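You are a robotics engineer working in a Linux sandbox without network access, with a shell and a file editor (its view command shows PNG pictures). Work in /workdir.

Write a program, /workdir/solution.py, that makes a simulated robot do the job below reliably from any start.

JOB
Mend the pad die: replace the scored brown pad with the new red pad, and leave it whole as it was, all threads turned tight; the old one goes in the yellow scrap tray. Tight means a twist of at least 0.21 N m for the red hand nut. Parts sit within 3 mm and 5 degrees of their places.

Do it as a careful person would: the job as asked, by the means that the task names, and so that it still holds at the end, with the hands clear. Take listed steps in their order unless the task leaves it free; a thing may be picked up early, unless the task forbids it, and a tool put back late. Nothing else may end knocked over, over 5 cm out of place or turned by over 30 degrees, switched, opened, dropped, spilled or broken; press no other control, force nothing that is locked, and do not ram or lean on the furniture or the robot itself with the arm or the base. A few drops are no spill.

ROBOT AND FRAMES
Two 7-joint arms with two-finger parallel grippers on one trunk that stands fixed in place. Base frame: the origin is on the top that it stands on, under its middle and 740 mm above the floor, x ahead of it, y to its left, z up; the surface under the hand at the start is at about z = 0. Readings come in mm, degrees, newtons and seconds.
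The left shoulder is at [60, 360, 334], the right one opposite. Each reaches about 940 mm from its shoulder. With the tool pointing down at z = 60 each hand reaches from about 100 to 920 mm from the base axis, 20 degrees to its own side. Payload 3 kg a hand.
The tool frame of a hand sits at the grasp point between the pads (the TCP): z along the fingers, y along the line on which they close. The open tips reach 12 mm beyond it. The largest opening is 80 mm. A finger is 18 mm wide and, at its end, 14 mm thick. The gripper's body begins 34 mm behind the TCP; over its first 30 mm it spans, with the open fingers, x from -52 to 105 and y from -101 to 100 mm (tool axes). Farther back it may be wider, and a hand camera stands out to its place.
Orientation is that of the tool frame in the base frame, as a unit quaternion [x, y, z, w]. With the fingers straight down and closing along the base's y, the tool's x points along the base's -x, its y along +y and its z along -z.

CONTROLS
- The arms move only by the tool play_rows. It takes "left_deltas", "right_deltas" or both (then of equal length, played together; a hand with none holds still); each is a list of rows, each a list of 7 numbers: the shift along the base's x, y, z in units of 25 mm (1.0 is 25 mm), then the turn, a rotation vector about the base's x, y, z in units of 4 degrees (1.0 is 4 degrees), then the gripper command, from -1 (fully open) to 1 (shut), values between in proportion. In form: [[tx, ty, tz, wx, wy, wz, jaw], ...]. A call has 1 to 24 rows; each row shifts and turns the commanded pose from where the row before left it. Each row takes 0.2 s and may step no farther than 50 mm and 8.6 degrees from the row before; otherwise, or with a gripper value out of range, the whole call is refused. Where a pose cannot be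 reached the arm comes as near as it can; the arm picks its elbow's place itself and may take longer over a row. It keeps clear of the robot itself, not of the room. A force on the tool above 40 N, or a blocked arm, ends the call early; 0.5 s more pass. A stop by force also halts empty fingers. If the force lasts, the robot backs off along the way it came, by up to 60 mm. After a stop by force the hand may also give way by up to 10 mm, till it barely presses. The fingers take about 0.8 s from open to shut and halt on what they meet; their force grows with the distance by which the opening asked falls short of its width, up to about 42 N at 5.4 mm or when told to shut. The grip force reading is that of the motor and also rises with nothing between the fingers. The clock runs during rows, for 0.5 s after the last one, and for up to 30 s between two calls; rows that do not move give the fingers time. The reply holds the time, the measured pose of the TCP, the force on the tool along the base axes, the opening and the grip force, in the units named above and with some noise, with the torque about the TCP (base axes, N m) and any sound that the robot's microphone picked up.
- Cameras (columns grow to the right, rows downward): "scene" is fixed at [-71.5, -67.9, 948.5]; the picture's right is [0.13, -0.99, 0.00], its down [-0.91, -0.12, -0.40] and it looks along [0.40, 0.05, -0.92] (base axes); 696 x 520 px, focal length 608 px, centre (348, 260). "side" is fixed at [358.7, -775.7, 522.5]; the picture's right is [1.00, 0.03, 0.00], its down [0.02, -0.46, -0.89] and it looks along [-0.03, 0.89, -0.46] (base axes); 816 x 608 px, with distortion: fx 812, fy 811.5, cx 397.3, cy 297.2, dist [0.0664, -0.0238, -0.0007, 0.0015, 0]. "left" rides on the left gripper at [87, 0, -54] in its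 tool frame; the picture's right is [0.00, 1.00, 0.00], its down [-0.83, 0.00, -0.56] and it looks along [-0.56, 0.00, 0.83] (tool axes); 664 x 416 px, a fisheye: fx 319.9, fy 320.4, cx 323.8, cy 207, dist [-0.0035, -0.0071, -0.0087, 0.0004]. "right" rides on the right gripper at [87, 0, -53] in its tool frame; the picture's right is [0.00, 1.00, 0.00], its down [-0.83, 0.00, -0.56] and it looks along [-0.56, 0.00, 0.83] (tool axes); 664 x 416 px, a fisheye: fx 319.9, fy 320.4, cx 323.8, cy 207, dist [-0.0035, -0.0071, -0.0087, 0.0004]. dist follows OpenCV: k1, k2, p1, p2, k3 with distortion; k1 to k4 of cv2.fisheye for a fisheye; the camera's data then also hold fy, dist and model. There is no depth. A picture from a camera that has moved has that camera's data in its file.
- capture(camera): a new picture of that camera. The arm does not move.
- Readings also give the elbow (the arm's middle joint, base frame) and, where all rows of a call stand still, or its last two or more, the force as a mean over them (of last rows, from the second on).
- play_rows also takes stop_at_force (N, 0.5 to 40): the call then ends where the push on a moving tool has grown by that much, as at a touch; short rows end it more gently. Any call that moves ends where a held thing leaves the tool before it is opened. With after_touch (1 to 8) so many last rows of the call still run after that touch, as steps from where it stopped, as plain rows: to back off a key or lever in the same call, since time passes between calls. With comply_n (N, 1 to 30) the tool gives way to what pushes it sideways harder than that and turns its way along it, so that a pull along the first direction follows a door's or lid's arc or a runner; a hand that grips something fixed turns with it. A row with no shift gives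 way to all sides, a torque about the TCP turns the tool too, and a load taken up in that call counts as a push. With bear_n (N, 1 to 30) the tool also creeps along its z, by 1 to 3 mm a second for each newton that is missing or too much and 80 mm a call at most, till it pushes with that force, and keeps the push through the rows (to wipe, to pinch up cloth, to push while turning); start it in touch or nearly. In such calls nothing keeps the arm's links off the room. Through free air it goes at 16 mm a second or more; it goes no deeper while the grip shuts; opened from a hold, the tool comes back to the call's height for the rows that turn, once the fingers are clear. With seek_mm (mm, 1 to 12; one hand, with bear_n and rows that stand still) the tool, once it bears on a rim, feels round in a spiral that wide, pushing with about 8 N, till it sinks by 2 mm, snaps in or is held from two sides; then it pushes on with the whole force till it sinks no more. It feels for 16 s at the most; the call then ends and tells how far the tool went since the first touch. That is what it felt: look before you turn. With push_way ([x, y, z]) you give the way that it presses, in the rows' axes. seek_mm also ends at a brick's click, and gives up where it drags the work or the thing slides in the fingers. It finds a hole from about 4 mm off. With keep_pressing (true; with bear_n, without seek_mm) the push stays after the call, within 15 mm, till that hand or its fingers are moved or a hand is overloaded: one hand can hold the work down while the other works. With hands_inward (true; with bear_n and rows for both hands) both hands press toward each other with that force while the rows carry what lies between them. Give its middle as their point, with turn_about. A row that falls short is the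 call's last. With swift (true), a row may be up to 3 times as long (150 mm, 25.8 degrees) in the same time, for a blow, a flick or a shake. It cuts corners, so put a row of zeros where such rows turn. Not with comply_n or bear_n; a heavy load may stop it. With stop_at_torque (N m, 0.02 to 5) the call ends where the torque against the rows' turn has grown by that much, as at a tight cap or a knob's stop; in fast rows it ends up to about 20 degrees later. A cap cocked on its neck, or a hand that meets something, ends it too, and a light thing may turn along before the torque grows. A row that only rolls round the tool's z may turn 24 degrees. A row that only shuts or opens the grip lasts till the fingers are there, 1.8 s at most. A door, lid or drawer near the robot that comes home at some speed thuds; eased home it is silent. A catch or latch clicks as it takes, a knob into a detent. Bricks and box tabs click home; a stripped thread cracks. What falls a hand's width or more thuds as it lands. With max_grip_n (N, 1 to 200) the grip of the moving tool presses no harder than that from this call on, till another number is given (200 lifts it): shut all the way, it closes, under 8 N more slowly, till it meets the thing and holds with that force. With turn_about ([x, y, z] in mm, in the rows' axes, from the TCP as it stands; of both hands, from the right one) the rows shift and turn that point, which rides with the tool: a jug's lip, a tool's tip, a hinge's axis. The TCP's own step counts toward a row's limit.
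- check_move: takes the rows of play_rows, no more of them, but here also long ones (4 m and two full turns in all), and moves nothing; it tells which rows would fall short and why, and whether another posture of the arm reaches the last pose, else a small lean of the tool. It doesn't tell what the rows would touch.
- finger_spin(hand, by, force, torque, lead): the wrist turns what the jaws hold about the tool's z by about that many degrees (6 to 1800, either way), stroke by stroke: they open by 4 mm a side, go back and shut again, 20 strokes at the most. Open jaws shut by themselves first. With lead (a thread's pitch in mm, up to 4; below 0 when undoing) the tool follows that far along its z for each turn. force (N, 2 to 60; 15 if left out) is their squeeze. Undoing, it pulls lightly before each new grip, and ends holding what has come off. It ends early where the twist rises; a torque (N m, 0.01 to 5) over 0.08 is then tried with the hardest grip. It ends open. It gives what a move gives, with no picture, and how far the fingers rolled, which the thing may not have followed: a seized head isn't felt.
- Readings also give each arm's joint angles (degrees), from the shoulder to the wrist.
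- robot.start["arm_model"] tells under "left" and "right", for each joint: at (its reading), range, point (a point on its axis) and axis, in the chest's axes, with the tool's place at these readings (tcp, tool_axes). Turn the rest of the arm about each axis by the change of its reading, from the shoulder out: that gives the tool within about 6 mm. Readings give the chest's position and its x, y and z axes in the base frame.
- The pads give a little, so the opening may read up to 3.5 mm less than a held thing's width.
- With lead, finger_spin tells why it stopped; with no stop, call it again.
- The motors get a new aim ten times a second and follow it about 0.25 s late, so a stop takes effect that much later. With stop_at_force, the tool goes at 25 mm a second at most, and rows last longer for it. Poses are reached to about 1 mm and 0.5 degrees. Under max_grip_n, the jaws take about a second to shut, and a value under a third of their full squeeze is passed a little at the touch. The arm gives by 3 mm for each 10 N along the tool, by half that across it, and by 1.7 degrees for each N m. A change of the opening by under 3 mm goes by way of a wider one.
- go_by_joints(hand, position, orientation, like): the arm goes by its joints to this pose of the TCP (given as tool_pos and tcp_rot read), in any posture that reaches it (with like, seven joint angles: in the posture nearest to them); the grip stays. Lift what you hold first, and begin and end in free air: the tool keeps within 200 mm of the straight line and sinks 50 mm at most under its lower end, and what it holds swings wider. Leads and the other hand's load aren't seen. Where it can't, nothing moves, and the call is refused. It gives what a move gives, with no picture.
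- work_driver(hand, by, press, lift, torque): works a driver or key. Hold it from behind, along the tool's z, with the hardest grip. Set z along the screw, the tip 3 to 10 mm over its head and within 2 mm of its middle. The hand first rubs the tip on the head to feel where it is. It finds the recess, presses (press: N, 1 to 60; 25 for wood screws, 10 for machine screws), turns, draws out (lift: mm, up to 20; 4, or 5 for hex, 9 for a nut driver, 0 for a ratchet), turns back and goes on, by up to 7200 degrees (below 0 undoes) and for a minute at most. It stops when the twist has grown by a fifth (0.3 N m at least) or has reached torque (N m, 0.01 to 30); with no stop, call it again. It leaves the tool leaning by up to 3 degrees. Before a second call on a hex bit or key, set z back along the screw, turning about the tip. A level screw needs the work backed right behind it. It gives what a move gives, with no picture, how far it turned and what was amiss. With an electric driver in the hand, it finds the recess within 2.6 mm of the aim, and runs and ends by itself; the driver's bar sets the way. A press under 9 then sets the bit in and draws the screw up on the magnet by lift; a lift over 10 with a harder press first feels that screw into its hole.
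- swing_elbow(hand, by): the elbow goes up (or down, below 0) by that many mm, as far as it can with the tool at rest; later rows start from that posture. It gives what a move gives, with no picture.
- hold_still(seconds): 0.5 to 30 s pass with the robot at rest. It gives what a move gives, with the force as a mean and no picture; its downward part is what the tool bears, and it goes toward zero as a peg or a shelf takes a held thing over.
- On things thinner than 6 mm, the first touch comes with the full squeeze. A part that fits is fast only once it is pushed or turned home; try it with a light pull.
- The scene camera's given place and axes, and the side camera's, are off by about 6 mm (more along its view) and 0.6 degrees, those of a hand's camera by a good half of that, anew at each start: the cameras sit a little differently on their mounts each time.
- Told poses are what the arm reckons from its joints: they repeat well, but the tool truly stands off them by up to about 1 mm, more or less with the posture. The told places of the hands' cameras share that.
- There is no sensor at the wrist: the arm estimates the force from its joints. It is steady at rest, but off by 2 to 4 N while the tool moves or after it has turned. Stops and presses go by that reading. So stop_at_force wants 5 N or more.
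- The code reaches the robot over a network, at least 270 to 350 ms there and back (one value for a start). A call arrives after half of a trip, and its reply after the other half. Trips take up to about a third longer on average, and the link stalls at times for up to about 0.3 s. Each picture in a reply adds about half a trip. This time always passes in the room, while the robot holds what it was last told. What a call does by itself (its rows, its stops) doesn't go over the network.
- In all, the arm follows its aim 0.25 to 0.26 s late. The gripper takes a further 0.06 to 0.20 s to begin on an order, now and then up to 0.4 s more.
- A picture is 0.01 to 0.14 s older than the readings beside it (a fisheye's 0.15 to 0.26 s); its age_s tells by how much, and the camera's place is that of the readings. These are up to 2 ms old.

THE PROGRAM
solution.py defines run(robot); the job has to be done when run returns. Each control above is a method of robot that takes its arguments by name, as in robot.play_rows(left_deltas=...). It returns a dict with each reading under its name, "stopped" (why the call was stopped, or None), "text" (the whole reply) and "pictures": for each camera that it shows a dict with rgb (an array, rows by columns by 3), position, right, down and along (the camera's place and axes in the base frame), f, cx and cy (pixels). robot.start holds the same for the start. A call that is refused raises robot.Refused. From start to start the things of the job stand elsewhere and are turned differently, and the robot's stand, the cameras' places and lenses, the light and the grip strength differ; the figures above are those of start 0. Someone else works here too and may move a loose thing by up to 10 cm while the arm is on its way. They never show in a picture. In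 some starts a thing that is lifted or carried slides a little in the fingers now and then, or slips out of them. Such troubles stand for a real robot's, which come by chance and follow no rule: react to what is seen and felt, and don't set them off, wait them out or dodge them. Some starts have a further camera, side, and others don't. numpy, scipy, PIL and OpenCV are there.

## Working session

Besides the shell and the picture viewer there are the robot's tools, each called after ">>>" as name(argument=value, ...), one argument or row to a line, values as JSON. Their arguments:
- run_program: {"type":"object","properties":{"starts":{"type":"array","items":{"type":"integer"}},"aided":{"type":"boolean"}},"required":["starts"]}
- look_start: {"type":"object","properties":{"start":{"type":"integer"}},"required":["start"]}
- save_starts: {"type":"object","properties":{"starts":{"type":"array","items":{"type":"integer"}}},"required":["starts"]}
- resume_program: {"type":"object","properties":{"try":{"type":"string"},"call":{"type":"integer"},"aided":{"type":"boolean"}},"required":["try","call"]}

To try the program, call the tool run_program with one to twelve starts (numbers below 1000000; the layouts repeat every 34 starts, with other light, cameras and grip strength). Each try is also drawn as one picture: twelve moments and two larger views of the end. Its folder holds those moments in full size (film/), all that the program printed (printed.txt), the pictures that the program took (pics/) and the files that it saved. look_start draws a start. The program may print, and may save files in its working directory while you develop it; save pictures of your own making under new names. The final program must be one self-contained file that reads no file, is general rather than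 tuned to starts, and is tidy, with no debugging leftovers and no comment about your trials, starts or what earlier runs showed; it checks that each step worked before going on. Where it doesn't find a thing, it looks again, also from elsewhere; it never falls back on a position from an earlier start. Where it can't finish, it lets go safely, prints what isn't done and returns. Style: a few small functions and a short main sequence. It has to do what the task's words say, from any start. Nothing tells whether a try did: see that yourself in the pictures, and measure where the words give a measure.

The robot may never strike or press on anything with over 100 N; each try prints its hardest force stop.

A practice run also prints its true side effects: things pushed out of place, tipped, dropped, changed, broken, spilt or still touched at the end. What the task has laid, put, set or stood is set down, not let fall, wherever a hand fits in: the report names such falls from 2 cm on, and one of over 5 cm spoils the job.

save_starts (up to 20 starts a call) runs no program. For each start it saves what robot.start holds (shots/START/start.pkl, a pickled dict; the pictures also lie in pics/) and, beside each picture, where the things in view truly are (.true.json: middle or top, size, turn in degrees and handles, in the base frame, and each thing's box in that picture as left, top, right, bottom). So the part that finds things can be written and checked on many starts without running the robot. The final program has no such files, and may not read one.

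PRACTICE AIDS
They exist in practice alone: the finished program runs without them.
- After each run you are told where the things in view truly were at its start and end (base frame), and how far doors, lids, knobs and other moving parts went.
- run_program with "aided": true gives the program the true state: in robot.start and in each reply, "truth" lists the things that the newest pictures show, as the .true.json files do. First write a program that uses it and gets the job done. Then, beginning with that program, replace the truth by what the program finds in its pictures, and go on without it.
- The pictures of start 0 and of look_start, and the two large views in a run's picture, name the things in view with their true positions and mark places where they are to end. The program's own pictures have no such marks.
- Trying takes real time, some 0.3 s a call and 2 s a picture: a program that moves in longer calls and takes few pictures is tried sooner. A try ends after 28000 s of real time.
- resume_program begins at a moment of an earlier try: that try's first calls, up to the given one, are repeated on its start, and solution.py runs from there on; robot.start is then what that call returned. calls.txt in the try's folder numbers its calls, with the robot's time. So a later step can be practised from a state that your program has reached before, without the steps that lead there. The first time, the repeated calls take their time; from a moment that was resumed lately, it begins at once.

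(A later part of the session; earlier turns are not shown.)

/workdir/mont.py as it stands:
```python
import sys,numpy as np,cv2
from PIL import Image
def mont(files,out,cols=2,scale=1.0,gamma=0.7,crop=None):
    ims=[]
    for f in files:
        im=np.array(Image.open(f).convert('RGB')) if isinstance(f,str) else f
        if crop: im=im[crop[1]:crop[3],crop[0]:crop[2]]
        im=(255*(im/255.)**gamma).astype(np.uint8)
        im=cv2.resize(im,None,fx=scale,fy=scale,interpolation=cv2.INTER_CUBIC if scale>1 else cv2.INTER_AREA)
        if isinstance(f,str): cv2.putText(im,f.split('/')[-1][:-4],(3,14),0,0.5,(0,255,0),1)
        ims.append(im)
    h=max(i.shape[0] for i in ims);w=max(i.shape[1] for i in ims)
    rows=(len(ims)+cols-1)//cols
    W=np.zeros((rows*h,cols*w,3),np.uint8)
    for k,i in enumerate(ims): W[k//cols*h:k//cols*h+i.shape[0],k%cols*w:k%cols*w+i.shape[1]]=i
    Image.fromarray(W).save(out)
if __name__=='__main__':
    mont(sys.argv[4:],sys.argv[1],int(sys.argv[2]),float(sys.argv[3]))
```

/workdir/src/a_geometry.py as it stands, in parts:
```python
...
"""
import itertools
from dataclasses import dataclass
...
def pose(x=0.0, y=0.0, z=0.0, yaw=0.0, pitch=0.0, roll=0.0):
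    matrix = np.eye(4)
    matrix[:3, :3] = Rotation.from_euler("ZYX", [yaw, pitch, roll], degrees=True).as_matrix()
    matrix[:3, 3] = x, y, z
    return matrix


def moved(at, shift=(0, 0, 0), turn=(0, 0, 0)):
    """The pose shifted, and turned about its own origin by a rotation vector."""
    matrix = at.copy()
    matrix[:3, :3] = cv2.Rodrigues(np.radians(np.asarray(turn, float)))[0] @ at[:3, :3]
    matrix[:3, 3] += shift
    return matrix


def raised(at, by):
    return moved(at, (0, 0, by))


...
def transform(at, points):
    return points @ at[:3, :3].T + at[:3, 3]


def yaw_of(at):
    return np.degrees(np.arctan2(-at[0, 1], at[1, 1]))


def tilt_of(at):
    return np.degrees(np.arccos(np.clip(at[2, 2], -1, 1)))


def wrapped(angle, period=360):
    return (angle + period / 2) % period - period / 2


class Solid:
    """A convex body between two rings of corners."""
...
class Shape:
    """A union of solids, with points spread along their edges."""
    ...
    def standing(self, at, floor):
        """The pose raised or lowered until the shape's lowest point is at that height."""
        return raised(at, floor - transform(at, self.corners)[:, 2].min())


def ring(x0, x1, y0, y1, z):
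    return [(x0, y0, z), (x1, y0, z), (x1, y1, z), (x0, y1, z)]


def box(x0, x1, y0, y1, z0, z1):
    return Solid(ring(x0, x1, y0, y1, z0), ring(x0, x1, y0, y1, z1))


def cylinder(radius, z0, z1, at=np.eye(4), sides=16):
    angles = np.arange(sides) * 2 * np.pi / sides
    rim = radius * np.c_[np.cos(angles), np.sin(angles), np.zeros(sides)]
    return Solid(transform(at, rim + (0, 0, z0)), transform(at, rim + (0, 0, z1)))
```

View /workdir/pics/a.png

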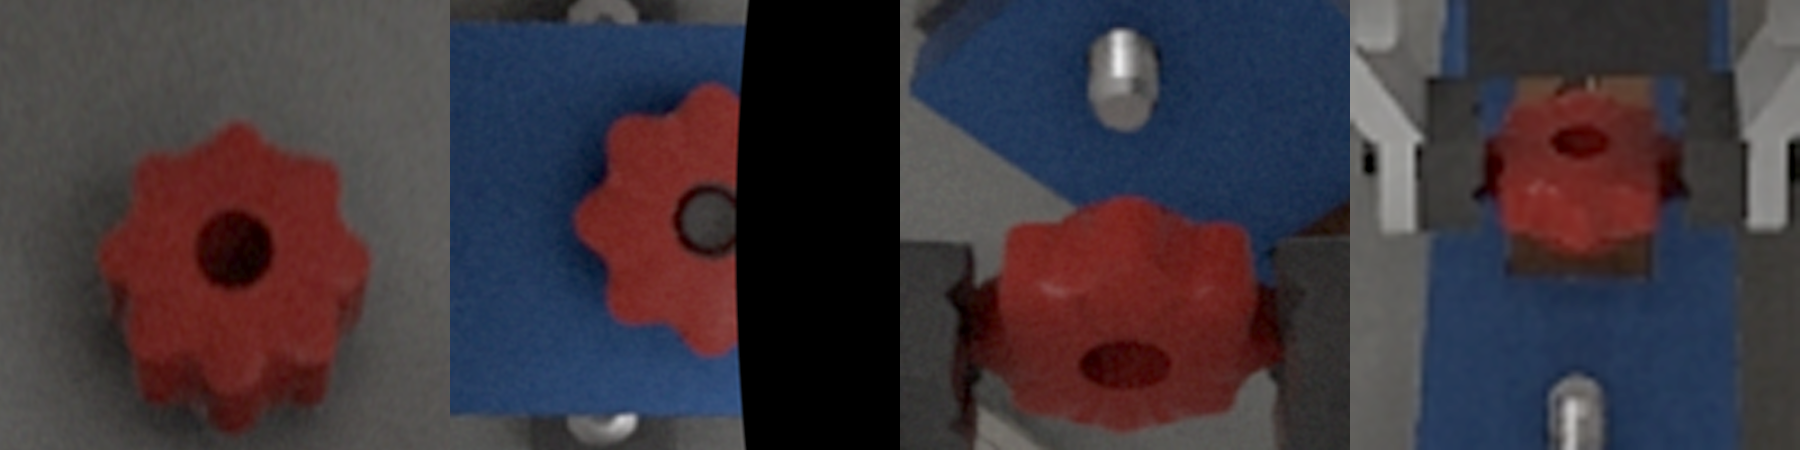

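```bash
cd /workdir; cat > src/c_vision.py <<'EOF'


# ---------------------------------------------------------------- pictures

class View:
    """One white-balanced picture, its camera, and the shapes known to be in the way."""

    def __init__(self, picture, at=None, screens=()):
        self.at = camera_pose(picture) if at is None else at
        self.screens = list(screens)
        self.focal = np.array([picture["f"], picture.get("fy", picture["f"])])
        self.middle = np.array([picture["cx"], picture["cy"]]) - 0.5
        self.fisheye = picture.get("model") == "fisheye"
        dist = list(picture.get("dist", [0] * 5))
        self.radial = [1] + (dist if self.fisheye else [dist[0], dist[1], dist[4]])
        rgb = cv2.GaussianBlur(np.asarray(picture["rgb"], np.float32), (0, 0), 0.7)
        lit = rgb[rgb.mean(2) > 0.5 * rgb.mean()]
        self.rgb = rgb / np.median(lit / lit.mean(1, keepdims=True), axis=0) / np.median(lit)
        self.hsv = cv2.cvtColor(self.rgb, cv2.COLOR_RGB2HSV)
        self.strengths = {}

    def stretch(self, radius):
        return np.polynomial.polynomial.polyval(np.minimum(radius, 1.5) ** 2, self.radial)

    def project(self, points, at=None):
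        points = transform(inv(self.at if at is None else at), points)
        across = norm(points[..., :2], axis=-1, keepdims=True) + 1e-9
        angle = np.arctan2(across, points[..., 2:])
        radius = angle if self.fisheye else np.tan(np.minimum(angle, 1.4))
        return self.middle + self.focal * points[..., :2] / across * radius * self.stretch(radius)

    def rays(self, pixels):
        flat = (pixels - self.middle) / self.focal
        radius = seen = norm(flat, axis=-1, keepdims=True) + 1e-9
        for _ in range(5):
            radius = seen / self.stretch(radius)
        angle = radius if self.fisheye else np.arctan(radius)
        return np.concatenate([flat / seen * np.sin(angle), np.cos(angle)], -1) @ self.at[:3, :3].T

    def on_plane(self, pixels, z):
        rays = self.rays(pixels)
        return self.at[:3, 3] + rays * (z - self.at[2, 3]) / np.minimum(rays[..., 2:], -1e-3)

    def covers(self, pixels):
        inside = np.all((pixels > 1) & (pixels < np.array(self.rgb.shape[1::-1]) - 2), axis=-1)
        return inside & (norm((pixels - self.middle) / self.focal, axis=-1) < 1.0)

    def depth(self, placed, pixels):
        """The distance to the nearest of some (shape, pose) pairs at each pixel."""
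        rays, depth = self.rays(pixels), np.full(pixels.shape[:-1], np.inf)
        for shape, at in placed:
            depth = np.minimum(depth, shape.depth(at, self.at[:3, 3], rays))
        return depth

    def shows(self, points, others, pixels=None):
        pixels = self.project(points) if pixels is None else pixels
        distance = norm(points - self.at[:3, 3], axis=-1)
        return self.covers(pixels) & (self.depth(self.screens + others, pixels) > distance - 2)

    def strength(self, colour):
        """The chroma of the pixels that have this colour, and zero elsewhere."""
        if colour not in self.strengths:
            hue, saturation, value = cv2.split(self.hsv)
            low, high, least, most = colour
            match = ((hue - low) % 360 < high - low) & (saturation > least) & (saturation <= most)
            chroma = saturation * value
            self.strengths[colour] = np.where(match & (chroma > 0.06), chroma, np.float32(0))
        return self.strengths[colour]

    def blobs(self, colour):
        """The pixels of each patch of a colour."""
        mask = (self.strength(colour) > 0).astype(np.uint8)
        mask = cv2.morphologyEx(mask, cv2.MORPH_CLOSE, np.ones((3, 3)))
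        mask = cv2.morphologyEx(mask, cv2.MORPH_OPEN, np.ones((3, 3)))
        count, labels, stats, _ = cv2.connectedComponentsWithStats(mask)
        return [np.argwhere(labels == k)[:, ::-1].astype(float)
                for k in range(1, count) if stats[k, cv2.CC_STAT_AREA] > 30]


def camera_pose(picture):
    at = np.eye(4)
    at[:3] = np.column_stack([picture[key] for key in ("right", "down", "along", "position")])
    return at


def sample(image, pixels):
    flat = pixels.reshape(1, -1, 2).astype(np.float32)
    if not flat.size:
        return np.zeros(pixels.shape[:-1] + image.shape[2:])
    values = [cv2.remap(image, flat[:, k:k + 30000], None, cv2.INTER_LINEAR)[0]
              for k in range(0, flat.shape[1], 30000)]
    return np.concatenate(values).reshape(pixels.shape[:-1] + image.shape[2:])


def outline(view, shape, at, others):
    """The shape's points on its visible outline, their pixels and the outward normals there."""
    points = transform(at, shape.points)
    pixels = view.project(points)
    normals = (view.project(transform(at, shape.points + 0.2 * shape.tangents)) - pixels)[:, ::-1]
    normals *= (1, -1) / (norm(normals, axis=1, keepdims=True) + 1e-9)
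    probes = pixels + np.array([-0.2, 0.2, -3, 3])[:, None, None] * normals
    hit = np.isfinite(view.depth([(shape, at)], probes))
    keep = np.flatnonzero((hit[0] != hit[1]) & (hit[2] == hit[0]) & (hit[3] == hit[1]))
    keep = keep[view.shows(points[keep], others, probes[2:, keep]).all(0)]
    return shape.points[keep], pixels[keep], np.where(hit[0, :, None], normals, -normals)[keep]


def match_outline(view, kind, at, others, reach):
    """Pair outline points with the nearest border of the part's colour within reach pixels."""
    points, pixels, normals = outline(view, kind.shape, at, others)
    steps = np.arange(-reach - 4, reach + 5)
    lines = pixels[:, None] + steps[:, None] * normals[:, None]
    inside = sample((view.strength(kind.colour) > 0).astype(np.float32), lines)
    drop = (inside[:, 1:-7] + inside[:, 2:-6] + inside[:, 3:-5]
            - inside[:, 5:-3] - inside[:, 6:-2] - inside[:, 7:-1])
    drop = np.where(drop > 2, drop + 5 - 0.05 * abs(steps[4:-4]), 0)
    keep = np.flatnonzero(drop.max(1) > 0)
    window = drop.argmax(1)[keep, None] + np.arange(9)
    rgb = sample(view.rgb, lines[keep[:, None], window])
    change = np.einsum("nkc,nc->nk", np.diff(rgb - rgb.mean(2, keepdims=True), axis=1),
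                       rgb[:, 7] - rgb[:, 1])
    weight = np.maximum(change, 0) ** 2 * np.hanning(10)[1:-1] + 1e-15
    offset = ((steps[window[:, 1:]] - 0.5) * weight).sum(1) / weight.sum(1)
    return points[keep], pixels[keep] + offset[:, None] * normals[keep], normals[keep]


def misfit(view, match, at, camera=None):
    points, pixels, normals = match
    return ((view.project(transform(at, points), camera) - pixels) * normals).sum(1)
EOF
cat > t_dims.py <<'EOF'
exec(open('src/a_geometry.py').read()); exec(open('src/c_vision.py').read())
import pickle,time
from types import SimpleNamespace as NS
from mont import mont
RED,BROWN,BLUE=(-20,11,.45,1),(10,34,.3,.85),(200,240,.35,1)
def hand(w):
    f=[s for g in (1,-1) for s in (box(-10,10,g*w/2,g*(w/2+14),-10,12),Solid(ring(-10,10,g*w/2,g*(w/2+14),-8),ring(-11,11,g*w/2,g*(w/2+28),-34)))]
    return Shape(*f,box(-32,32,-101,101,-110,-34))
def V(run,n,w):
    r=pickle.load(open(f'runs/{run}_start0/{n}.pkl','rb')); p=r['pictures']['right']
    m=np.eye(4); m[:3]=np.array([[0,1,0],[-.827,0,-.562],[-.562,0,.827],[86.6,0,-53.5]]).T
    return View(p,None,[(hand(w),camera_pose(p)@inv(m))])
def plate(a=102,b=24,c=46,d=12): return Shape(box(-a,-c,-b,b,-5,5),box(c,a,-b,b,-5,5),box(-c,c,d,b,-5,5),box(-c,c,-b,-d,-5,5))
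def pad(a=50,b=16,h=-7,c=45,d=11): return Shape(box(-a,a,-b,b,-20,h),box(-c,c,-d,d,h,20))
def nut(r=12.6,l=12,s=3,z0=-2,z1=6): return Shape(cylinder(r,z0,z1+1),cylinder(7,-7,z0),*[cylinder(s,z0,z1,pose(yaw=45*k)@pose(l),8) for k in range(8)])
D=pose(355,-60,0,-90)
views={n:V('007',n,w) for n,w in [('c0',80),('c1',80),('c2',80),('p0',80),('p1',80),('o0',70),('o1',70),('p4',70),('n-60',45),('n0',45),('h-60',29)]}
views['e2']=V('008','e2',80)
names=['mx','my','mz','rx','ry','rz','dx','dy','dyaw','px','py','pyaw','n1x','n1y','n1a','n2x','n2y','n2a','rx','ry','ra']
dims=dict(plate=[102,24,46,12],pad=[50,16,-7,45,11],nut=[12.6,12,3,-2,6])
def items(x):
    d=pose(355+x[6],-60+x[7],0,-90+x[8]); P=pose(360+x[9],-291+x[10],5,-160+x[11]); n1=pose(250+x[12],-60+x[13],7,-91+x[14]); n2=pose(249+x[15],x[16],7,-93+x[17]); r=pose(239+x[18],-186+x[19],20,-50+x[20])
    pl=('plate',BLUE,d@pose(z=47)); ol=('pad',BROWN,d@pose(z=48)); a=('nut',RED,d@pose(86,0,59)); b=('nut',RED,d@pose(-86,0,59)); N1=('nut',RED,n1); N2=('nut',RED,n2); R=('pad',RED,r); P=('plate',BLUE,P)
    return d,dict(c0=[pl,ol,a,b,R],c1=[pl,ol,a,b,R],c2=[pl,ol,a,b,R],p0=[pl,ol,R],p1=[pl,ol,N1,N2,R],o0=[ol,P,R],o1=[ol,N1,N2,R],p4=[P,R],e2=[P,R,N1,N2],n0=[N1,N2],**{'n-60':[N1,R]})
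mk=dict(plate=plate,pad=pad,nut=nut)
x=np.zeros(21); base={n:v.at.copy() for n,v in views.items()}
for it,reach in enumerate((16,10,6,4,3,3,3)):
    sh={k:mk[k](*v) for k,v in dims.items()}; M=[]
    d,I=items(x)
    for n,v in views.items():
        v.at=base[n]@moved(np.eye(4),x[:3],x[3:6])
        for j,(k,c,at) in enumerate(I[n]):
            m=match_outline(v,NS(shape=sh[k],colour=c),at,[(sh[kk],aa) for jj,(kk,_,aa) in enumerate(I[n]) if jj!=j]+[(Shape(box(-100,100,-23,23,0,42)),d)],reach)
            idx=[np.argmin(norm(sh[k].points-p,axis=1)) for p in m[0]]
            M.append((n,j,k,m,idx))
    J={}
    for k,v in dims.items():
        J[k]=[]
        for i in range(len(v)):
            for e in (1e-3,-1e-3):
                q=mk[k](*(np.array(v)+e*np.eye(len(v))[i])).points
                if q.shape==sh[k].points.shape: J[k].append((q-sh[k].points)/e); break
            else: J[k].append(0*sh[k].points)
        J[k]=np.array(J[k])
    def res(z,split=False):
        _,I=items(z); dd=dict(plate=z[21:25],pad=z[25:30],nut=z[30:35]); C=moved(np.eye(4),z[:3],z[3:6])
        R=[misfit(views[n],(m[0]+np.tensordot(dd[k],J[k][:,idx],1),m[1],m[2]),I[n][j][2],base[n]@C) for n,j,k,m,idx in M]
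        return R if split else np.concatenate(R+[z[21:]*(30 if it<2 else .3)]*5)
    z=least_squares(res,np.r_[x,np.zeros(14)],loss='soft_l1' if it<3 else 'cauchy',f_scale=.5).x; x=z[:21]
    if it>=2:
        for k,s in (('plate',z[21:25]),('pad',z[25:30]),('nut',z[30:35])): dims[k]=list(np.array(dims[k])+s)
print(dict(zip(range(21),x.round(2).tolist()))); print({k:np.round(v,2) for k,v in dims.items()})
print([(n,k,len(r),round(float(np.median(r)),2),round(float(np.median(abs(r))),2)) for (n,j,k,m,idx),r in zip(M,res(z,True)) if len(r)])
ims=[]
for n in ('c0','c1','p4','n-60'):
    im=cv2.resize(np.clip(views[n].rgb*110,0,255).astype(np.uint8),None,fx=1.4,fy=1.4)
    for nn,j,k,m,idx in M:
        if nn==n:
            for p in m[1]: cv2.circle(im,tuple(np.round((p+.5)*1.4-.5).astype(int).tolist()),1,(0,255,0),-1)
    ims.append(im)
mont(ims,'pics/a.png',2,1)
EOF
time python t_dims.py
```

```text
Traceback (most recent call last):
  File "/workdir/t_dims.py", line 32, in <module>
    for j,(k,c,at) in enumerate(I[n]):
                                ~^^^
KeyError: 'h-60'

real	0m1.137s
user	0m1.236s
sys	0m0.090s
```

View /workdir/pics/a.png

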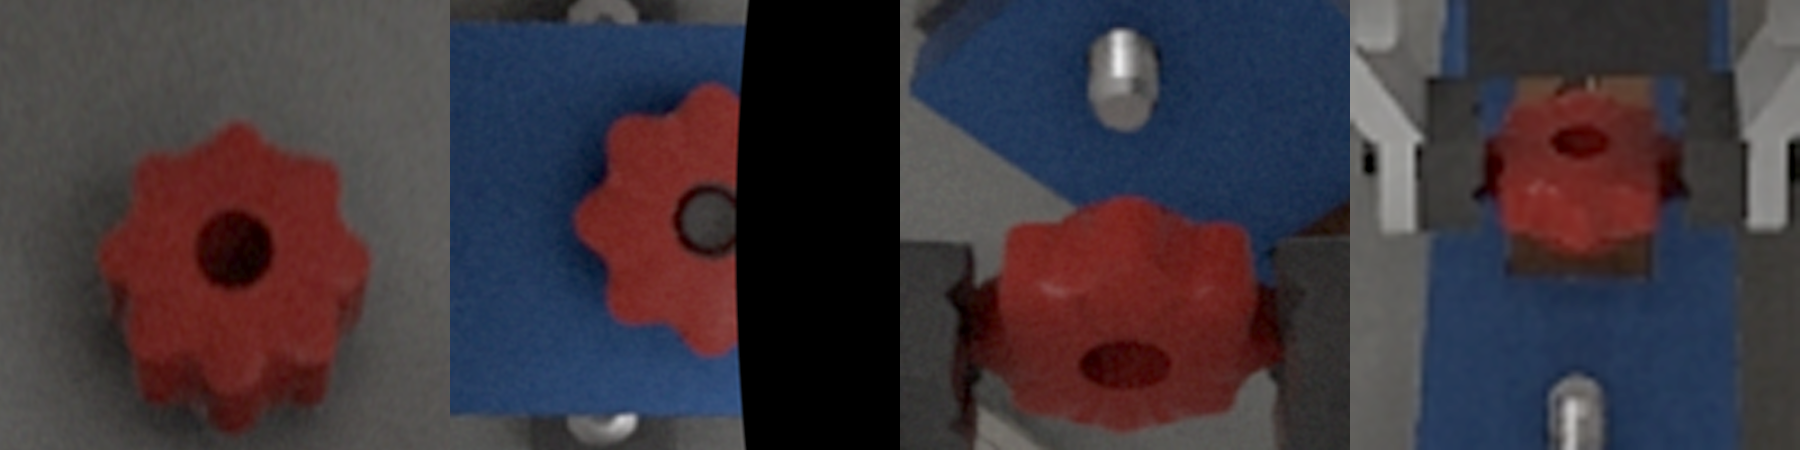

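```bash
cd /workdir; sed -i "s/,('h-60',29)//" t_dims.py; time python t_dims.py
```

```text
{0: -0.1, 1: 2.72, 2: 3.5, 3: 0.03, 4: 0.49, 5: 0.17, 6: -0.24, 7: 0.06, 8: -0.09, 9: -0.73, 10: 0.22, 11: -0.09, 12: -0.96, 13: 0.01, 14: -0.35, 15: -0.5, 16: -0.55, 17: 0.55, 18: -0.18, 19: 0.08, 20: -0.08}
{'plate': array([101.92,  23.84,  44.77,  11.88]), 'pad': array([49.45, 15.57, -6.03, 43.52, 10.39]), 'nut': array([12.6 , 10.92,  3.81, -0.92,  6.32])}
[('c0', 'plate', 82, 0.18, 0.38), ('c0', 'pad', 32, -0.1, 0.15), ('c0', 'nut', 34, 0.16, 0.23), ('c0', 'nut', 34, -0.15, 0.26), ('c0', 'pad', 23, -0.11, 0.3), ('c1', 'plate', 84, -0.18, 0.21), ('c1', 'pad', 13, -0.35, 0.35), ('c1', 'nut', 22, -1.03, 1.03), ('c1', 'nut', 36, 0.17, 0.32), ('c1', 'pad', 21, -0.18, 0.18), ('c2', 'plate', 84, 0.05, 0.2), ('c2', 'pad', 32, 0.2, 0.23), ('c2', 'nut', 33, 0.3, 0.36), ('c2', 'nut', 34, -0.04, 0.21), ('c2', 'pad', 57, 0.2, 0.25), ('p0', 'plate', 104, -0.08, 0.2), ('p0', 'pad', 32, 0.22, 0.45), ('p0', 'pad', 23, -0.13, 0.24), ('p1', 'plate', 90, -0.04, 0.21), ('p1', 'pad', 15, -0.37, 0.44), ('p1', 'nut', 35, 0.17, 0.24), ('p1', 'nut', 34, 0.15, 0.28), ('p1', 'pad', 19, 0.09, 0.16), ('o0', 'pad', 36, 0.38, 0.68), ('o0', 'plate', 105, 0.44, 0.45), ('o0', 'pad', 19, -0.39, 0.39), ('o1', 'pad', 32, -1.45, 1.7), ('o1', 'nut', 35, 0.08, 0.28), ('o1', 'nut', 34, 0.12, 0.23), ('o1', 'pad', 20, 0.13, 0.16), ('p4', 'plate', 130, 0.06, 0.19), ('p4', 'pad', 46, -0.18, 0.21), ('n-60', 'nut', 35, -0.34, 0.42), ('n-60', 'pad', 70, 0.14, 0.22), ('n0', 'nut', 33, -0.04, 0.24), ('n0', 'nut', 36, -0.16, 0.36), ('e2', 'plate', 136, 0.25, 0.27), ('e2', 'pad', 49, 0.23, 0.46), ('e2', 'nut', 36, 0.07, 0.34), ('e2', 'nut', 40, 0.08, 0.23)]
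real	0m8.170s
user	0m12.229s
sys	0m0.152s
```

```bash
cd /workdir; sed -i "s/o0=\[ol,P,R\],o1=\[ol,N1,N2,R\]/o0=[P,R],o1=[N1,N2,R]/" t_dims.py; python t_dims.py | cut -c1-400
```

```text
{0: -0.09, 1: 2.68, 2: 3.52, 3: 0.02, 4: 0.48, 5: 0.18, 6: -0.22, 7: 0.08, 8: -0.11, 9: -0.73, 10: 0.22, 11: -0.1, 12: -0.97, 13: 0.01, 14: -0.35, 15: -0.49, 16: -0.54, 17: 0.57, 18: -0.2, 19: 0.1, 20: -0.1}
{'plate': array([101.9 ,  23.84,  44.81,  11.89]), 'pad': array([49.44, 15.57, -6.13, 43.5 , 10.44]), 'nut': array([12.61, 10.93,  3.81, -0.96,  6.29])}
[('c0', 'plate', 82, 0.12, 0.27), ('c0', 'pad', 32, -0.07, 0.17), ('c0', 'nut', 34, 0.17, 0.24), ('c0', 'nut', 34, -0.16, 0.24), ('c0', 'pad', 23, -0.04, 0.32), ('c1', 'plate', 84, -0.15, 0.2), ('c1', 'pad', 13, -0.31, 0.31), ('c1', 'nut', 22, -0.9, 0.9), ('c1', 'nut', 36, 0.18, 0.32), ('c1', 'pad', 21, -0.19, 0.19), ('c2', 'plate', 84, 0.04, 0.21), ('c2', 'pad', 32, 0.23, 0.24), ('c2', 'nut', 33,
```

View /workdir/pics/a.png

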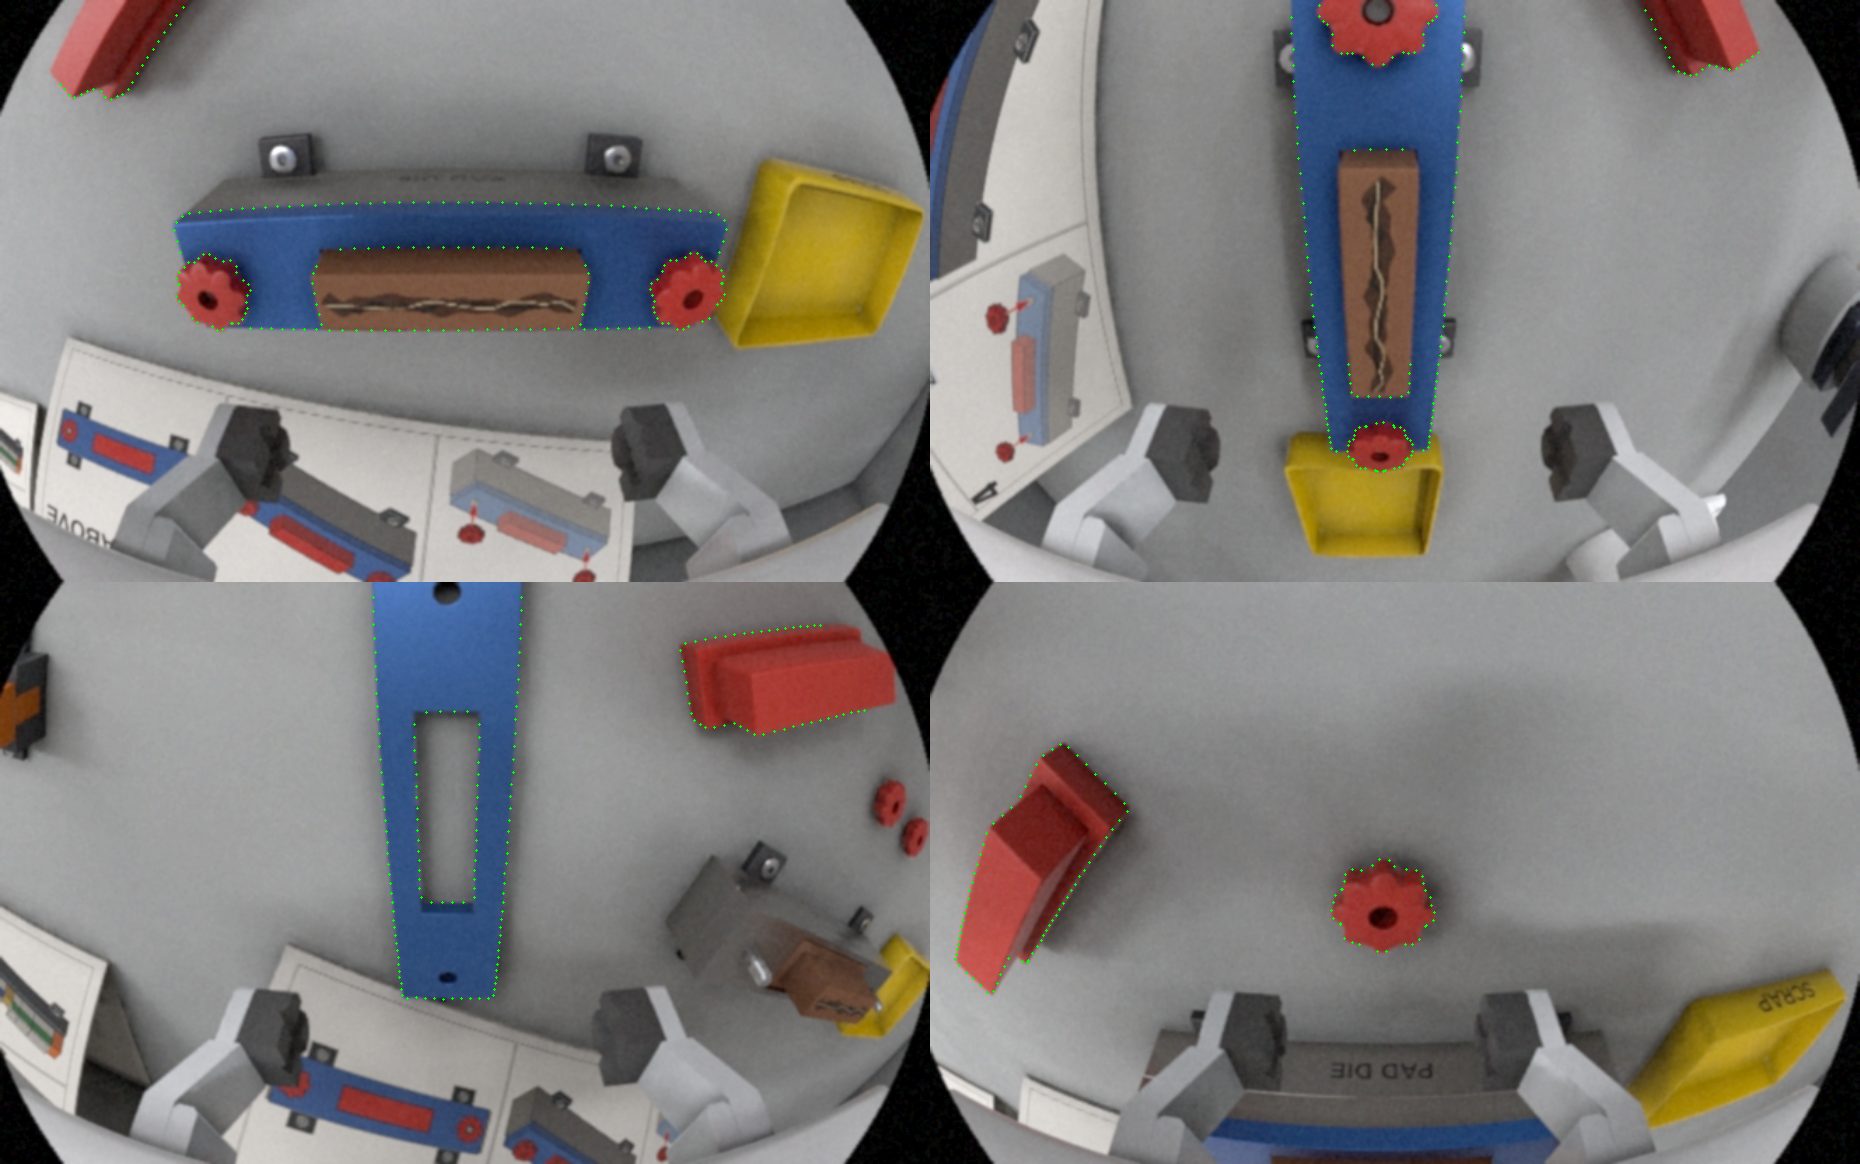

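```bash
cd /workdir
cat > src/b_models.py <<'EOF'


def gap(placed, others):
    """The least distance between one (shape, pose) pair and some others."""
    shape, at = placed
    points, least = transform(at, shape.points), np.inf
    for other, other_at in others:
        distance = other.distance(other_at, points).min()
        if 0 < distance < 50:
            distance = max(min(distance, shape.distance(at, transform(other_at, other.points)).min()), 0)
        least = min(least, distance)
    return least


# ---------------------------------------------------------------- the things of the job

@dataclass
class Kind:
    shape: Shape
    colour: tuple               # least and most hue, least and most saturation
    period: float = 180         # it looks the same after this turn about its z
    rolls: tuple = (0,)         # the turns about its x in which it can lie still
    width: float = 0            # between the fingers
    grip_height: float = 0      # of the TCP over its middle
    grip_shifts: tuple = (0,)   # of the TCP along its length


@dataclass(eq=False)
class Part:
    name: str
    kind: Kind
    at: np.ndarray = None


RED, BROWN = (-20, 11, 0.45, 1), (10, 36, 0.3, 0.85)
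YELLOW, BLUE = (36, 65, 0.55, 1), (200, 240, 0.35, 1)

PAD_SHAPE = Shape(box(-49.5, 49.5, -15.6, 15.6, -20, -6), box(-43.5, 43.5, -10.5, 10.5, -6, 20))
KEEPER_SHAPE = Shape(box(-102, -45, -24, 24, -5, 5), box(45, 102, -24, 24, -5, 5),
                     box(-45, 45, -24, -12, -5, 5), box(-45, 45, 12, 24, -5, 5))
NUT_SHAPE = Shape(cylinder(12.6, -1, 7), cylinder(7, -7, -1, sides=8),
                  *[cylinder(3.8, -1, 6.3, pose(yaw=45 * k) @ pose(11), 8) for k in range(8)])
TRAY_SHAPE = Shape(box(-75, 75, -45, 45, -15, 15), box(-70, 70, -50, 50, -15, 15))

OLD_PAD = Kind(PAD_SHAPE, BROWN, 180, (0, 101, 180), 22, 10, (0, -15, 15, -30, 30))
NEW_PAD = Kind(PAD_SHAPE, RED, 180, (0, 101, 180), 22, 10, (0, -15, 15, -30, 30))
KEEPER = Kind(KEEPER_SHAPE, BLUE, 180, (0,), 48, 8.5, (0, -12, 12))
NUT = Kind(NUT_SHAPE, RED, 45, (0, 90, 180), 29, 7)
TRAY = Kind(TRAY_SHAPE, YELLOW)

STUDS = (86, -86)
DIE_BASE = Shape(box(-100, 100, -23, 23, 0, 28),
                 box(-100, -51, -23, 23, 28, 42), box(51, 100, -23, 23, 28, 42),
                 box(-51, 51, -23, -17, 28, 42), box(-51, 51, 17, 23, 28, 42),
                 box(-82, -58, -44, 44, 0, 10), box(58, 82, -44, 44, 0, 10),
                 *[cylinder(4, 42, 62, pose(x), 6) for x in STUDS])
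LEAFLET = Shape(Solid(ring(0, 193, -210, 210, 0), ring(134, 138, -210, 210, 265)))
MAST_FOOT = Shape(cylinder(52, 0, 80), box(-120, 72, -28, 28, 80, 115))

PAD_SEAT, KEEPER_SEAT = pose(z=48), pose(z=47)
NUT_SEATS = [pose(x, 0, 59) for x in STUDS]
TRAY_FLOOR = 4
PITCH = 1.25
THREAD_LENGTH = 8       # a loose nut on the stud's tip stands this far over its seat
TWISTS = (0.30, 0.25)   # N m: what is asked for, and what will do if the fingers slip

FINGERS_DOWN = pose(pitch=180)


@functools.lru_cache
def hand_shape(opening, margin=0):
    """Fingers, gripper body and camera in the tool frame."""
    inner, wide, back = opening / 2, 9 + margin / 3, -34 + margin
    fingers = []
    for side in (1, -1):
        tip = ring(-wide, wide, side * inner, side * (inner + 14 + margin / 3), -6)
        root = ring(-wide - 2, wide + 2, side * inner, side * (inner + 28 + margin / 3), -34)
        fingers += [Solid(tip, np.add(tip, (0, 0, 18))), Solid(tip, root)]
    return Shape(*fingers, box(-32 - margin, 32 + margin, -101 - margin, 101 + margin, -110, back),
                 box(-52 - margin, 52 + margin, -55, 55, -230, -64),
                 box(68, 105 + margin, -18 - margin, 18 + margin, -100, back - 4))
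EOF
sed -i 's/^import itertools$/import functools\nimport itertools/' src/a_geometry.py
cat >> src/c_vision.py <<'EOF'


def fit(views, kind, start, others, freedom, reaches, axes=np.eye(3)):
    """Move a part from its start pose until its outline lies on the borders in the pictures.

    freedom holds the likely shifts along, and turns about, the given axes.
    """
    free = np.flatnonzero(freedom)

    def posed(values):
        change = np.zeros(6)
        change[free] = values * np.array(freedom)[free]
        return moved(start, axes @ change[:3], axes @ change[3:])

    def errors(values):
        at = posed(values)
        return np.concatenate([misfit(view, match, at) for view, match in matches] + [values])

    values = np.zeros(len(free))
    for reach in reaches:
        matches = [(view, match_outline(view, kind, posed(values), others, reach)) for view in views]
        values = least_squares(errors, values, loss="cauchy", f_scale=reach / 4, max_nfev=15).x
    return posed(values)


def overlap(view, kind, at, others):
    """From 0 to 1: how well the part, posed so, covers the patch of its colour."""
    corners = view.project(transform(at, kind.shape.points))
    low, high = corners.min(0), corners.max(0)
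    rim = 0.2 * (high - low).min()
    pixels = np.stack(np.meshgrid(*np.linspace(low - rim, high + rim, 60).T), -1)
    pixels = pixels[view.covers(pixels)]
    own, other = view.depth([(kind.shape, at)], pixels), view.depth(view.screens + others, pixels)
    expected = own < other + 1
    seen = sample((view.strength(kind.colour) > 0).astype(np.float32), pixels) > 0.5
    return (expected & seen).sum() / max((expected | seen & np.isinf(other)).sum(), 60)


def footprint(view, blob, z):
    """The middle and direction of a patch if it lies at that height, and its length."""
    spots = view.on_plane(blob, z)[:, :2].astype(np.float32)
    (x, y), (length, width), yaw = cv2.minAreaRect(spots)
    return pose(x, y, yaw=yaw + 90 * (width > length)), max(length, width)


def search(view, kind, others, lookalikes=()):
    """The best (overlap, pose) of a loose part in one picture, however it lies."""
    best = 0, None
    size = np.ptp(kind.shape.corners[:, 0])
    for blob in view.blobs(kind.colour):
        around = blob + 3 * np.array([(1, 1), (1, -1), (-1, 1), (-1, -1)])[:, None]
        blob = blob[np.isinf(view.depth(lookalikes, around)).all(0)]
        if len(blob) < 30:
            continue
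        middle = blob.mean(0)
        behind = view.at[2, 3] + view.depth(others, middle) * view.rays(middle)[2]
        on_leaflet = np.isfinite(view.depth([o for o in others if o[0] is LEAFLET], middle))
        if on_leaflet and behind > 25:
            continue
        floors = [0, behind] if 3 < behind < 70 and not on_leaflet else [0]
        for floor, roll in itertools.product(floors, kind.rolls):
            lying = kind.shape.standing(pose(roll=roll), floor)
            place, length = footprint(view, blob, lying[2, 3])
            if not 0.65 * size < length < 1.6 * size:
                continue
            scale = view.focal[0] / norm(place[:3, 3] - view.at[:3, 3])
            reaches = [max(3, round(scale * min(size, 100) * part)) for part in (0.14, 0.07, 0.03, 0)]
            for yaw in (0, 180) if roll % 180 else (0, 22.5) if kind is NUT else (0,):
                at = fit([view], kind, place @ pose(yaw=yaw) @ lying, others, LYING, reaches)
                score = overlap(view, kind, at, others) - 0.03 * (roll != 0)
                if score > best[0] and gap((kind.shape, raised(at, 1)), others) > -12:
                    best = score, at
    return best


def assembled(die, nut_yaws=(0, 0)):
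    """(kind, pose, what may hide it) for each coloured part of the die as it is at first."""
    parts = [(KEEPER, die @ KEEPER_SEAT), (OLD_PAD, die @ PAD_SEAT)]
    parts += [(NUT, die @ seat @ pose(yaw=yaw)) for seat, yaw in zip(NUT_SEATS, nut_yaws)]
    return [(kind, at, [(DIE_BASE, die)] + [(k.shape, a) for k, a in parts if a is not at])
            for kind, at in parts]


def search_die(view):
    """The best (overlap, pose) of the assembled die in one picture."""
    best = 0, None
    for blob in view.blobs(BLUE):
        die, length = footprint(view, blob, KEEPER_SEAT[2, 3])
        if 160 < length < 250:
            die = die @ pose(yaw=180 * (die[1, 0] > 0))
            for reach in (6, 3):
                kind, at, others = assembled(die)[0]
                die = fit([view], kind, at, others, LYING, [reach]) @ inv(KEEPER_SEAT)
            score = np.mean([overlap(view, *part) for part in assembled(die)])
            if score > best[0]:
                best = score, die
    return best


def search_leaflet(view, die):
    """(contrast, pose) of the leaflet's foot: a straight edge behind the die, white beyond."""
    best = 0, None
    grid = np.stack(np.meshgrid(np.arange(20, 400, 2.0), np.arange(-500, 500, 5.0), 0,
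                                indexing="ij"), -1)[:, :, 0]
    for yaw in np.arange(-30, 30.1, 1):
        frame = pose(*die[:2, 3], yaw=yaw)
        pixels = view.project(transform(frame, grid))
        light = np.where(view.covers(pixels), np.log(sample(view.rgb, pixels).min(2) + 0.02), np.nan)
        step = np.clip(np.nan_to_num(light[3:] - light[:-3]), -0.3, 0.4)
        along = cv2.blur(step, (84, 3), borderType=cv2.BORDER_CONSTANT)
        row, column = np.unravel_index(along.argmax(), along.shape)
        if along.max() > best[0]:
            best = along.max(), frame @ pose(*grid[row, column] + (3, 0, 0))
    return best


def bare_table(view):
    """A function that tells how far points on the table are from anything seen on it."""
    cell, corner = 4.0, np.array([-100, -600, 0])
    grid = corner + cell * np.stack(np.meshgrid(range(200), range(300), 0), -1)[:, :, 0]
    pixels = view.project(grid)
    rgb = sample(cv2.GaussianBlur(view.rgb, (0, 0), 1.5), pixels) + 0.02
    contrast = cv2.morphologyEx(np.log(rgb.mean(2)), cv2.MORPH_GRADIENT, np.ones((3, 3)))
    bare = view.covers(pixels) & (contrast < 0.17) & (rgb.min(2) > 0.75 * rgb.max(2))
    _, labels = cv2.connectedComponents(bare.astype(np.uint8), connectivity=4)
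    table = labels == np.bincount(labels[bare]).argmax()
    room = cell * cv2.distanceTransform(table.astype(np.uint8), cv2.DIST_L2, 5)
    return lambda points: sample(room, (points - corner)[..., :2] / cell)
EOF
python - <<'EOF'
s=open('/workdir/src/c_vision.py').read()
s=s.replace("class View:","""LYING = (20, 20, 0, 0, 0, 30)       # how a part on a level surface can be off
ANYHOW = (10, 10, 10, 20, 20, 30)   # how a part that has fallen can be off


class View:""",1)
open('/workdir/src/c_vision.py','w').write(s)
EOF
cat > t_scene.py <<'EOF'
for f in 'a_geometry b_models c_vision'.split(): exec(open(f'src/{f}.py').read())
import pickle,json,glob,time,sys
from mont import mont
ims=[]
cam=sys.argv[1]
for i in map(int,sys.argv[2:]):
    s=pickle.load(open(f'shots/{i}/start.pkl','rb')); T={}
    if cam not in s['pictures']: continue
    for f in glob.glob(f'shots/{i}/pics/*.true.json'):
        for t in json.load(open(f))['things']:
            if 'centre' in t: T[t['name']]=t
    t0=time.time()
    v=View(s['pictures'][cam]); sc,die=search_die(v)
    if die is None: print(i,'no die'); continue
    e=die[:2,3]-T['keeper plate']['centre'][:2]
    true=pose(*T['keeper plate']['centre'][:2],0,-90); v.at=true@inv(die)@v.at
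    out=f'{i} die {sc:.2f} {e.round()} {yaw_of(die)+90:.1f}'; die=true
    c,L=search_leaflet(v,die); t=T['pad die leaflet']
    out+=f' | leaf {c:.2f} {((L@pose(96.5))[:2,3]-t["centre"][:2]).round()} {yaw_of(L)-t["yaw"]-90:.0f}'
    oth=[(LEAFLET,L),(DIE_BASE,die),(MAST_FOOT,np.eye(4))]+[(k.shape,a) for k,a,_ in assembled(die)]
    for n,k,look in (('new red pad',NEW_PAD,oth[-2:]),('yellow scrap tray',TRAY,[])):
        sc,at=search(v,k,oth,look); t=T.get(n)
        out+=f' | {n[-4:]} {sc:.2f}'
        if t and at is not None: out+=f' {(at[:3,3]-t["centre"]).round()} {wrapped(yaw_of(at)-t["yaw"],180):.0f} t{tilt_of(at):.0f}'
    print(out,'%.1fs'%(time.time()-t0))
    g=np.stack(np.meshgrid(np.arange(640,-80,-4.),np.arange(500,-500,-4.),0,indexing='ij'),-1)[:,:,0]
    im=np.clip(sample(v.rgb,v.project(g))*110,0,255); im[bare_table(v)(g)>20,1]+=50; ims.append(np.clip(im,0,255).astype(np.uint8))
mont(ims,'pics/a.png',7,1,1)
EOF
python t_scene.py scene $(seq 0 33)
```

```text
0 die 0.87 [5. 3.] 0.1 | leaf 0.37 [3. 1.] 0 |  pad 0.95 [ 0. -0.  0.] 0 t0 | tray 0.96 [2. 0. 0.] 1 t0 1.0s
1 die 0.82 [10.  0.] 0.2 | leaf 0.37 [2. 2.] 0 |  pad 0.92 [-1. -2.  0.] 0 t0 | tray 0.95 [-0.  2.  0.] -0 t0 0.9s
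2 die 0.83 [2. 7.] -0.3 | leaf 0.37 [ 2. -4.] 0 |  pad 0.97 [-1. -2. -0.] 0 t0 | tray 0.97 [ 1.  1. -0.] -0 t0 0.9s
3 die 0.79 [-2. -1.] 0.1 | leaf 0.36 [ 2. -3.] 1 |  pad 0.94 [ 1. -2. -0.] 0 t0 | tray 0.95 [-0.  2.  0.] 0 t0 0.9s
4 die 0.85 [4. 3.] 0.7 | leaf 0.40 [2. 5.] 0 |  pad 0.95 [-2. -2. -0.] -0 t0 | tray 0.96 0.9s
5 die 0.86 [-5.  2.] -0.7 | leaf 0.37 [1. 5.] 0 |  pad 0.96 [0. 0. 0.] 0 t0 | tray 0.95 [ 0.  1. -0.] -1 t0 1.0s
6 die 0.83 [ 6. -9.] 0.5 | leaf 0.36 [4. 3.] 0 |  pad 0.95 [-2. -1.  0.] 0 t0 | tray 0.96 [ 1.  2. -0.] 0 t0 1.0s
7 die 0.87 [-1. -5.] 0.1 | leaf 0.37 [1. 2.] 0 |  pad 0.95 [ 1. -1.  0.] 0 t0 | tray 0.94 [ 3. -1.  0.] -0 t0 1.0s
8 die 0.87 [-7.  3.] -0.4 | leaf 0.35 [1. 3.] 0 |  pad 0.95 [ 2. -1.  0.] 0 t0 | tray 0.96 [ 3. -0. -0.] 0 t0 0.9s
9 die 0.86 [-12.   9.] -0.4 | leaf 0.25 [ -96. -108.] 10 |  pad 0.95 [-0. -1.  0.] 0 t0 | tray 0.95 [-1. -1.  0.] -1 t0 0.9s
10 die 0.83 [9. 0.] -0.1 | leaf 0.40 [ 1. -0.] 0 |  pad 0.95 [-0. -1. -0.] -1 t0 | tray 0.96 [ 0. -1.  0.] 0 t0 0.9s
11 die 0.87 [-7. 20.] 0.2 | leaf 0.36 [2. 4.] 1 |  pad 0.95 [-0.  2.  0.] 0 t0 | tray 0.98 [-1.  3.  0.] 1 t0 0.9s
12 die 0.87 [7. 0.] -0.4 | leaf 0.35 [1. 2.] 0 |  pad 0.97 [ 0. -0.  0.] -0 t0 | tray 0.96 [1. 1. 0.] 1 t0 0.9s
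13 die 0.83 [ 7. 12.] -0.1 | leaf 0.38 [2. 8.] 0 |  pad 0.95 [-0. -1.  0.] 0 t0 | tray 0.96 [0. 2. 0.] 0 t0 0.9s
14 die 0.85 [-3. -0.] -0.4 | leaf 0.36 [0. 0.] 0 |  pad 0.95 [0. 0. 0.] -0 t0 | tray 0.96 [ 2. -1. -0.] -0 t0 0.8s
15 die 0.86 [7. 1.] 0.2 | leaf 0.36 [1. 3.] 0 |  pad 0.95 [ 1.  1. -0.] -0 t0 | tray 0.95 [ 0. -3.  0.] 1 t0 0.9s
16 die 0.86 [ 0. 14.] -0.4 | leaf 0.36 [ 1. -1.] -1 |  pad 0.96 [-1. -2. -0.] -0 t0 | tray 0.92 [1. 0. 0.] -0 t0 0.9s
17 die 0.83 [-11.   5.] -0.5 | leaf 0.36 [-0.  4.] 0 |  pad 0.96 [2. 0. 0.] 0 t0 | tray 0.94 [ 2. -2. -0.] 0 t0 0.9s
18 die 0.76 [-6. -4.] 0.0 | leaf 0.38 [-2.  3.] 0 |  pad 0.92 [4. 0. 0.] -2 t0 | tray 0.92 [ 3. -4.  0.] 1 t0 0.9s
19 die 0.79 [-1. -0.] 0.9 | leaf 0.36 [ 2. -0.] 0 |  pad 0.92 [ 0. -1.  0.] -1 t0 | tray 0.94 [ 2. -1.  0.] -0 t0 0.8s
20 die 0.87 [3. 1.] -0.7 | leaf 0.37 [4. 2.] 0 |  pad 0.97 [-0. -2.  0.] -0 t0 | tray 0.97 [0. 3. 0.] 0 t0 0.9s
21 die 0.86 [11.  1.] -0.2 | leaf 0.36 [0. 4.] 0 |  pad 0.96 [-0. -0.  0.] 0 t0 | tray 0.96 [ 0. -1.  0.] -0 t0 0.9s
22 die 0.88 [-4. -1.] 0.3 | leaf 0.40 [2. 1.] 0 |  pad 0.96 [0. 1. 0.] -0 t0 | tray 0.95 [ 2. -0.  0.] 0 t0 0.9s
23 die 0.87 [ -4. -13.] -0.1 | leaf 0.39 [ 2. -2.] 0 |  pad 0.96 [ 0. -0.  0.] -1 t0 | tray 0.97 [ 1. -0.  0.] 0 t0 0.9s
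24 die 0.86 [  9. -19.] -0.1 | leaf 0.37 [2. 1.] 1 |  pad 0.97 [ 1. -1.  0.] 1 t0 | tray 0.98 0.8s
25 die 0.81 [16. -4.] -0.8 | leaf 0.34 [ 3. -1.] 0 |  pad 0.95 [-1. -0.  0.] -1 t0 | tray 0.95 [-0.  2.  0.] 0 t0 0.8s
26 die 0.82 [ 6. -8.] -0.3 | leaf 0.38 [-1. -1.] 0 |  pad 0.96 [-1. -0.  0.] 0 t0 | tray 0.94 [-0. -2.  0.] 0 t0 0.9s
27 die 0.80 [-16.  -3.] 0.0 | leaf 0.38 [-1.  1.] 0 |  pad 0.96 [1. 0. 0.] 0 t0 | tray 0.95 [ 1. -2.  0.] -0 t0 0.9s
28 die 0.84 [6. 4.] 0.1 | leaf 0.37 [ 1. -0.] 0 |  pad 0.96 [-1.  1.  0.] -0 t0 | tray 0.83 0.9s
29 die 0.88 [-5.  4.] -0.1 | leaf 0.35 [1. 6.] 0 |  pad 0.95 [-0. -2.  0.] -0 t0 | tray 0.97 [0. 2. 0.] 0 t0 0.9s
30 die 0.83 [-8. -9.] -0.6 | leaf 0.38 [-1.  0.] 0 |  pad 0.96 [ 1.  1. -0.] -1 t0 | tray 0.94 [ 2.  0. -0.] -0 t0 0.8s
31 die 0.79 [ 6. 13.] 0.1 | leaf 0.33 [4. 7.] 0 |  pad 0.94 [-1. -1.  0.] -0 t0 | tray 0.96 0.8s
32 die 0.84 [-12.   8.] -0.1 | leaf 0.37 [2. 1.] 0 |  pad 0.95 [-2. -5.  0.] 0 t0 | tray 0.97 [-1. -2.  0.] 1 t0 0.9s
33 die 0.87 [-1. -3.] 0.2 | leaf 0.36 [2. 1.] 0 |  pad 0.96 [0. 1. 0.] 0 t0 | tray 0.97 0.8s
```

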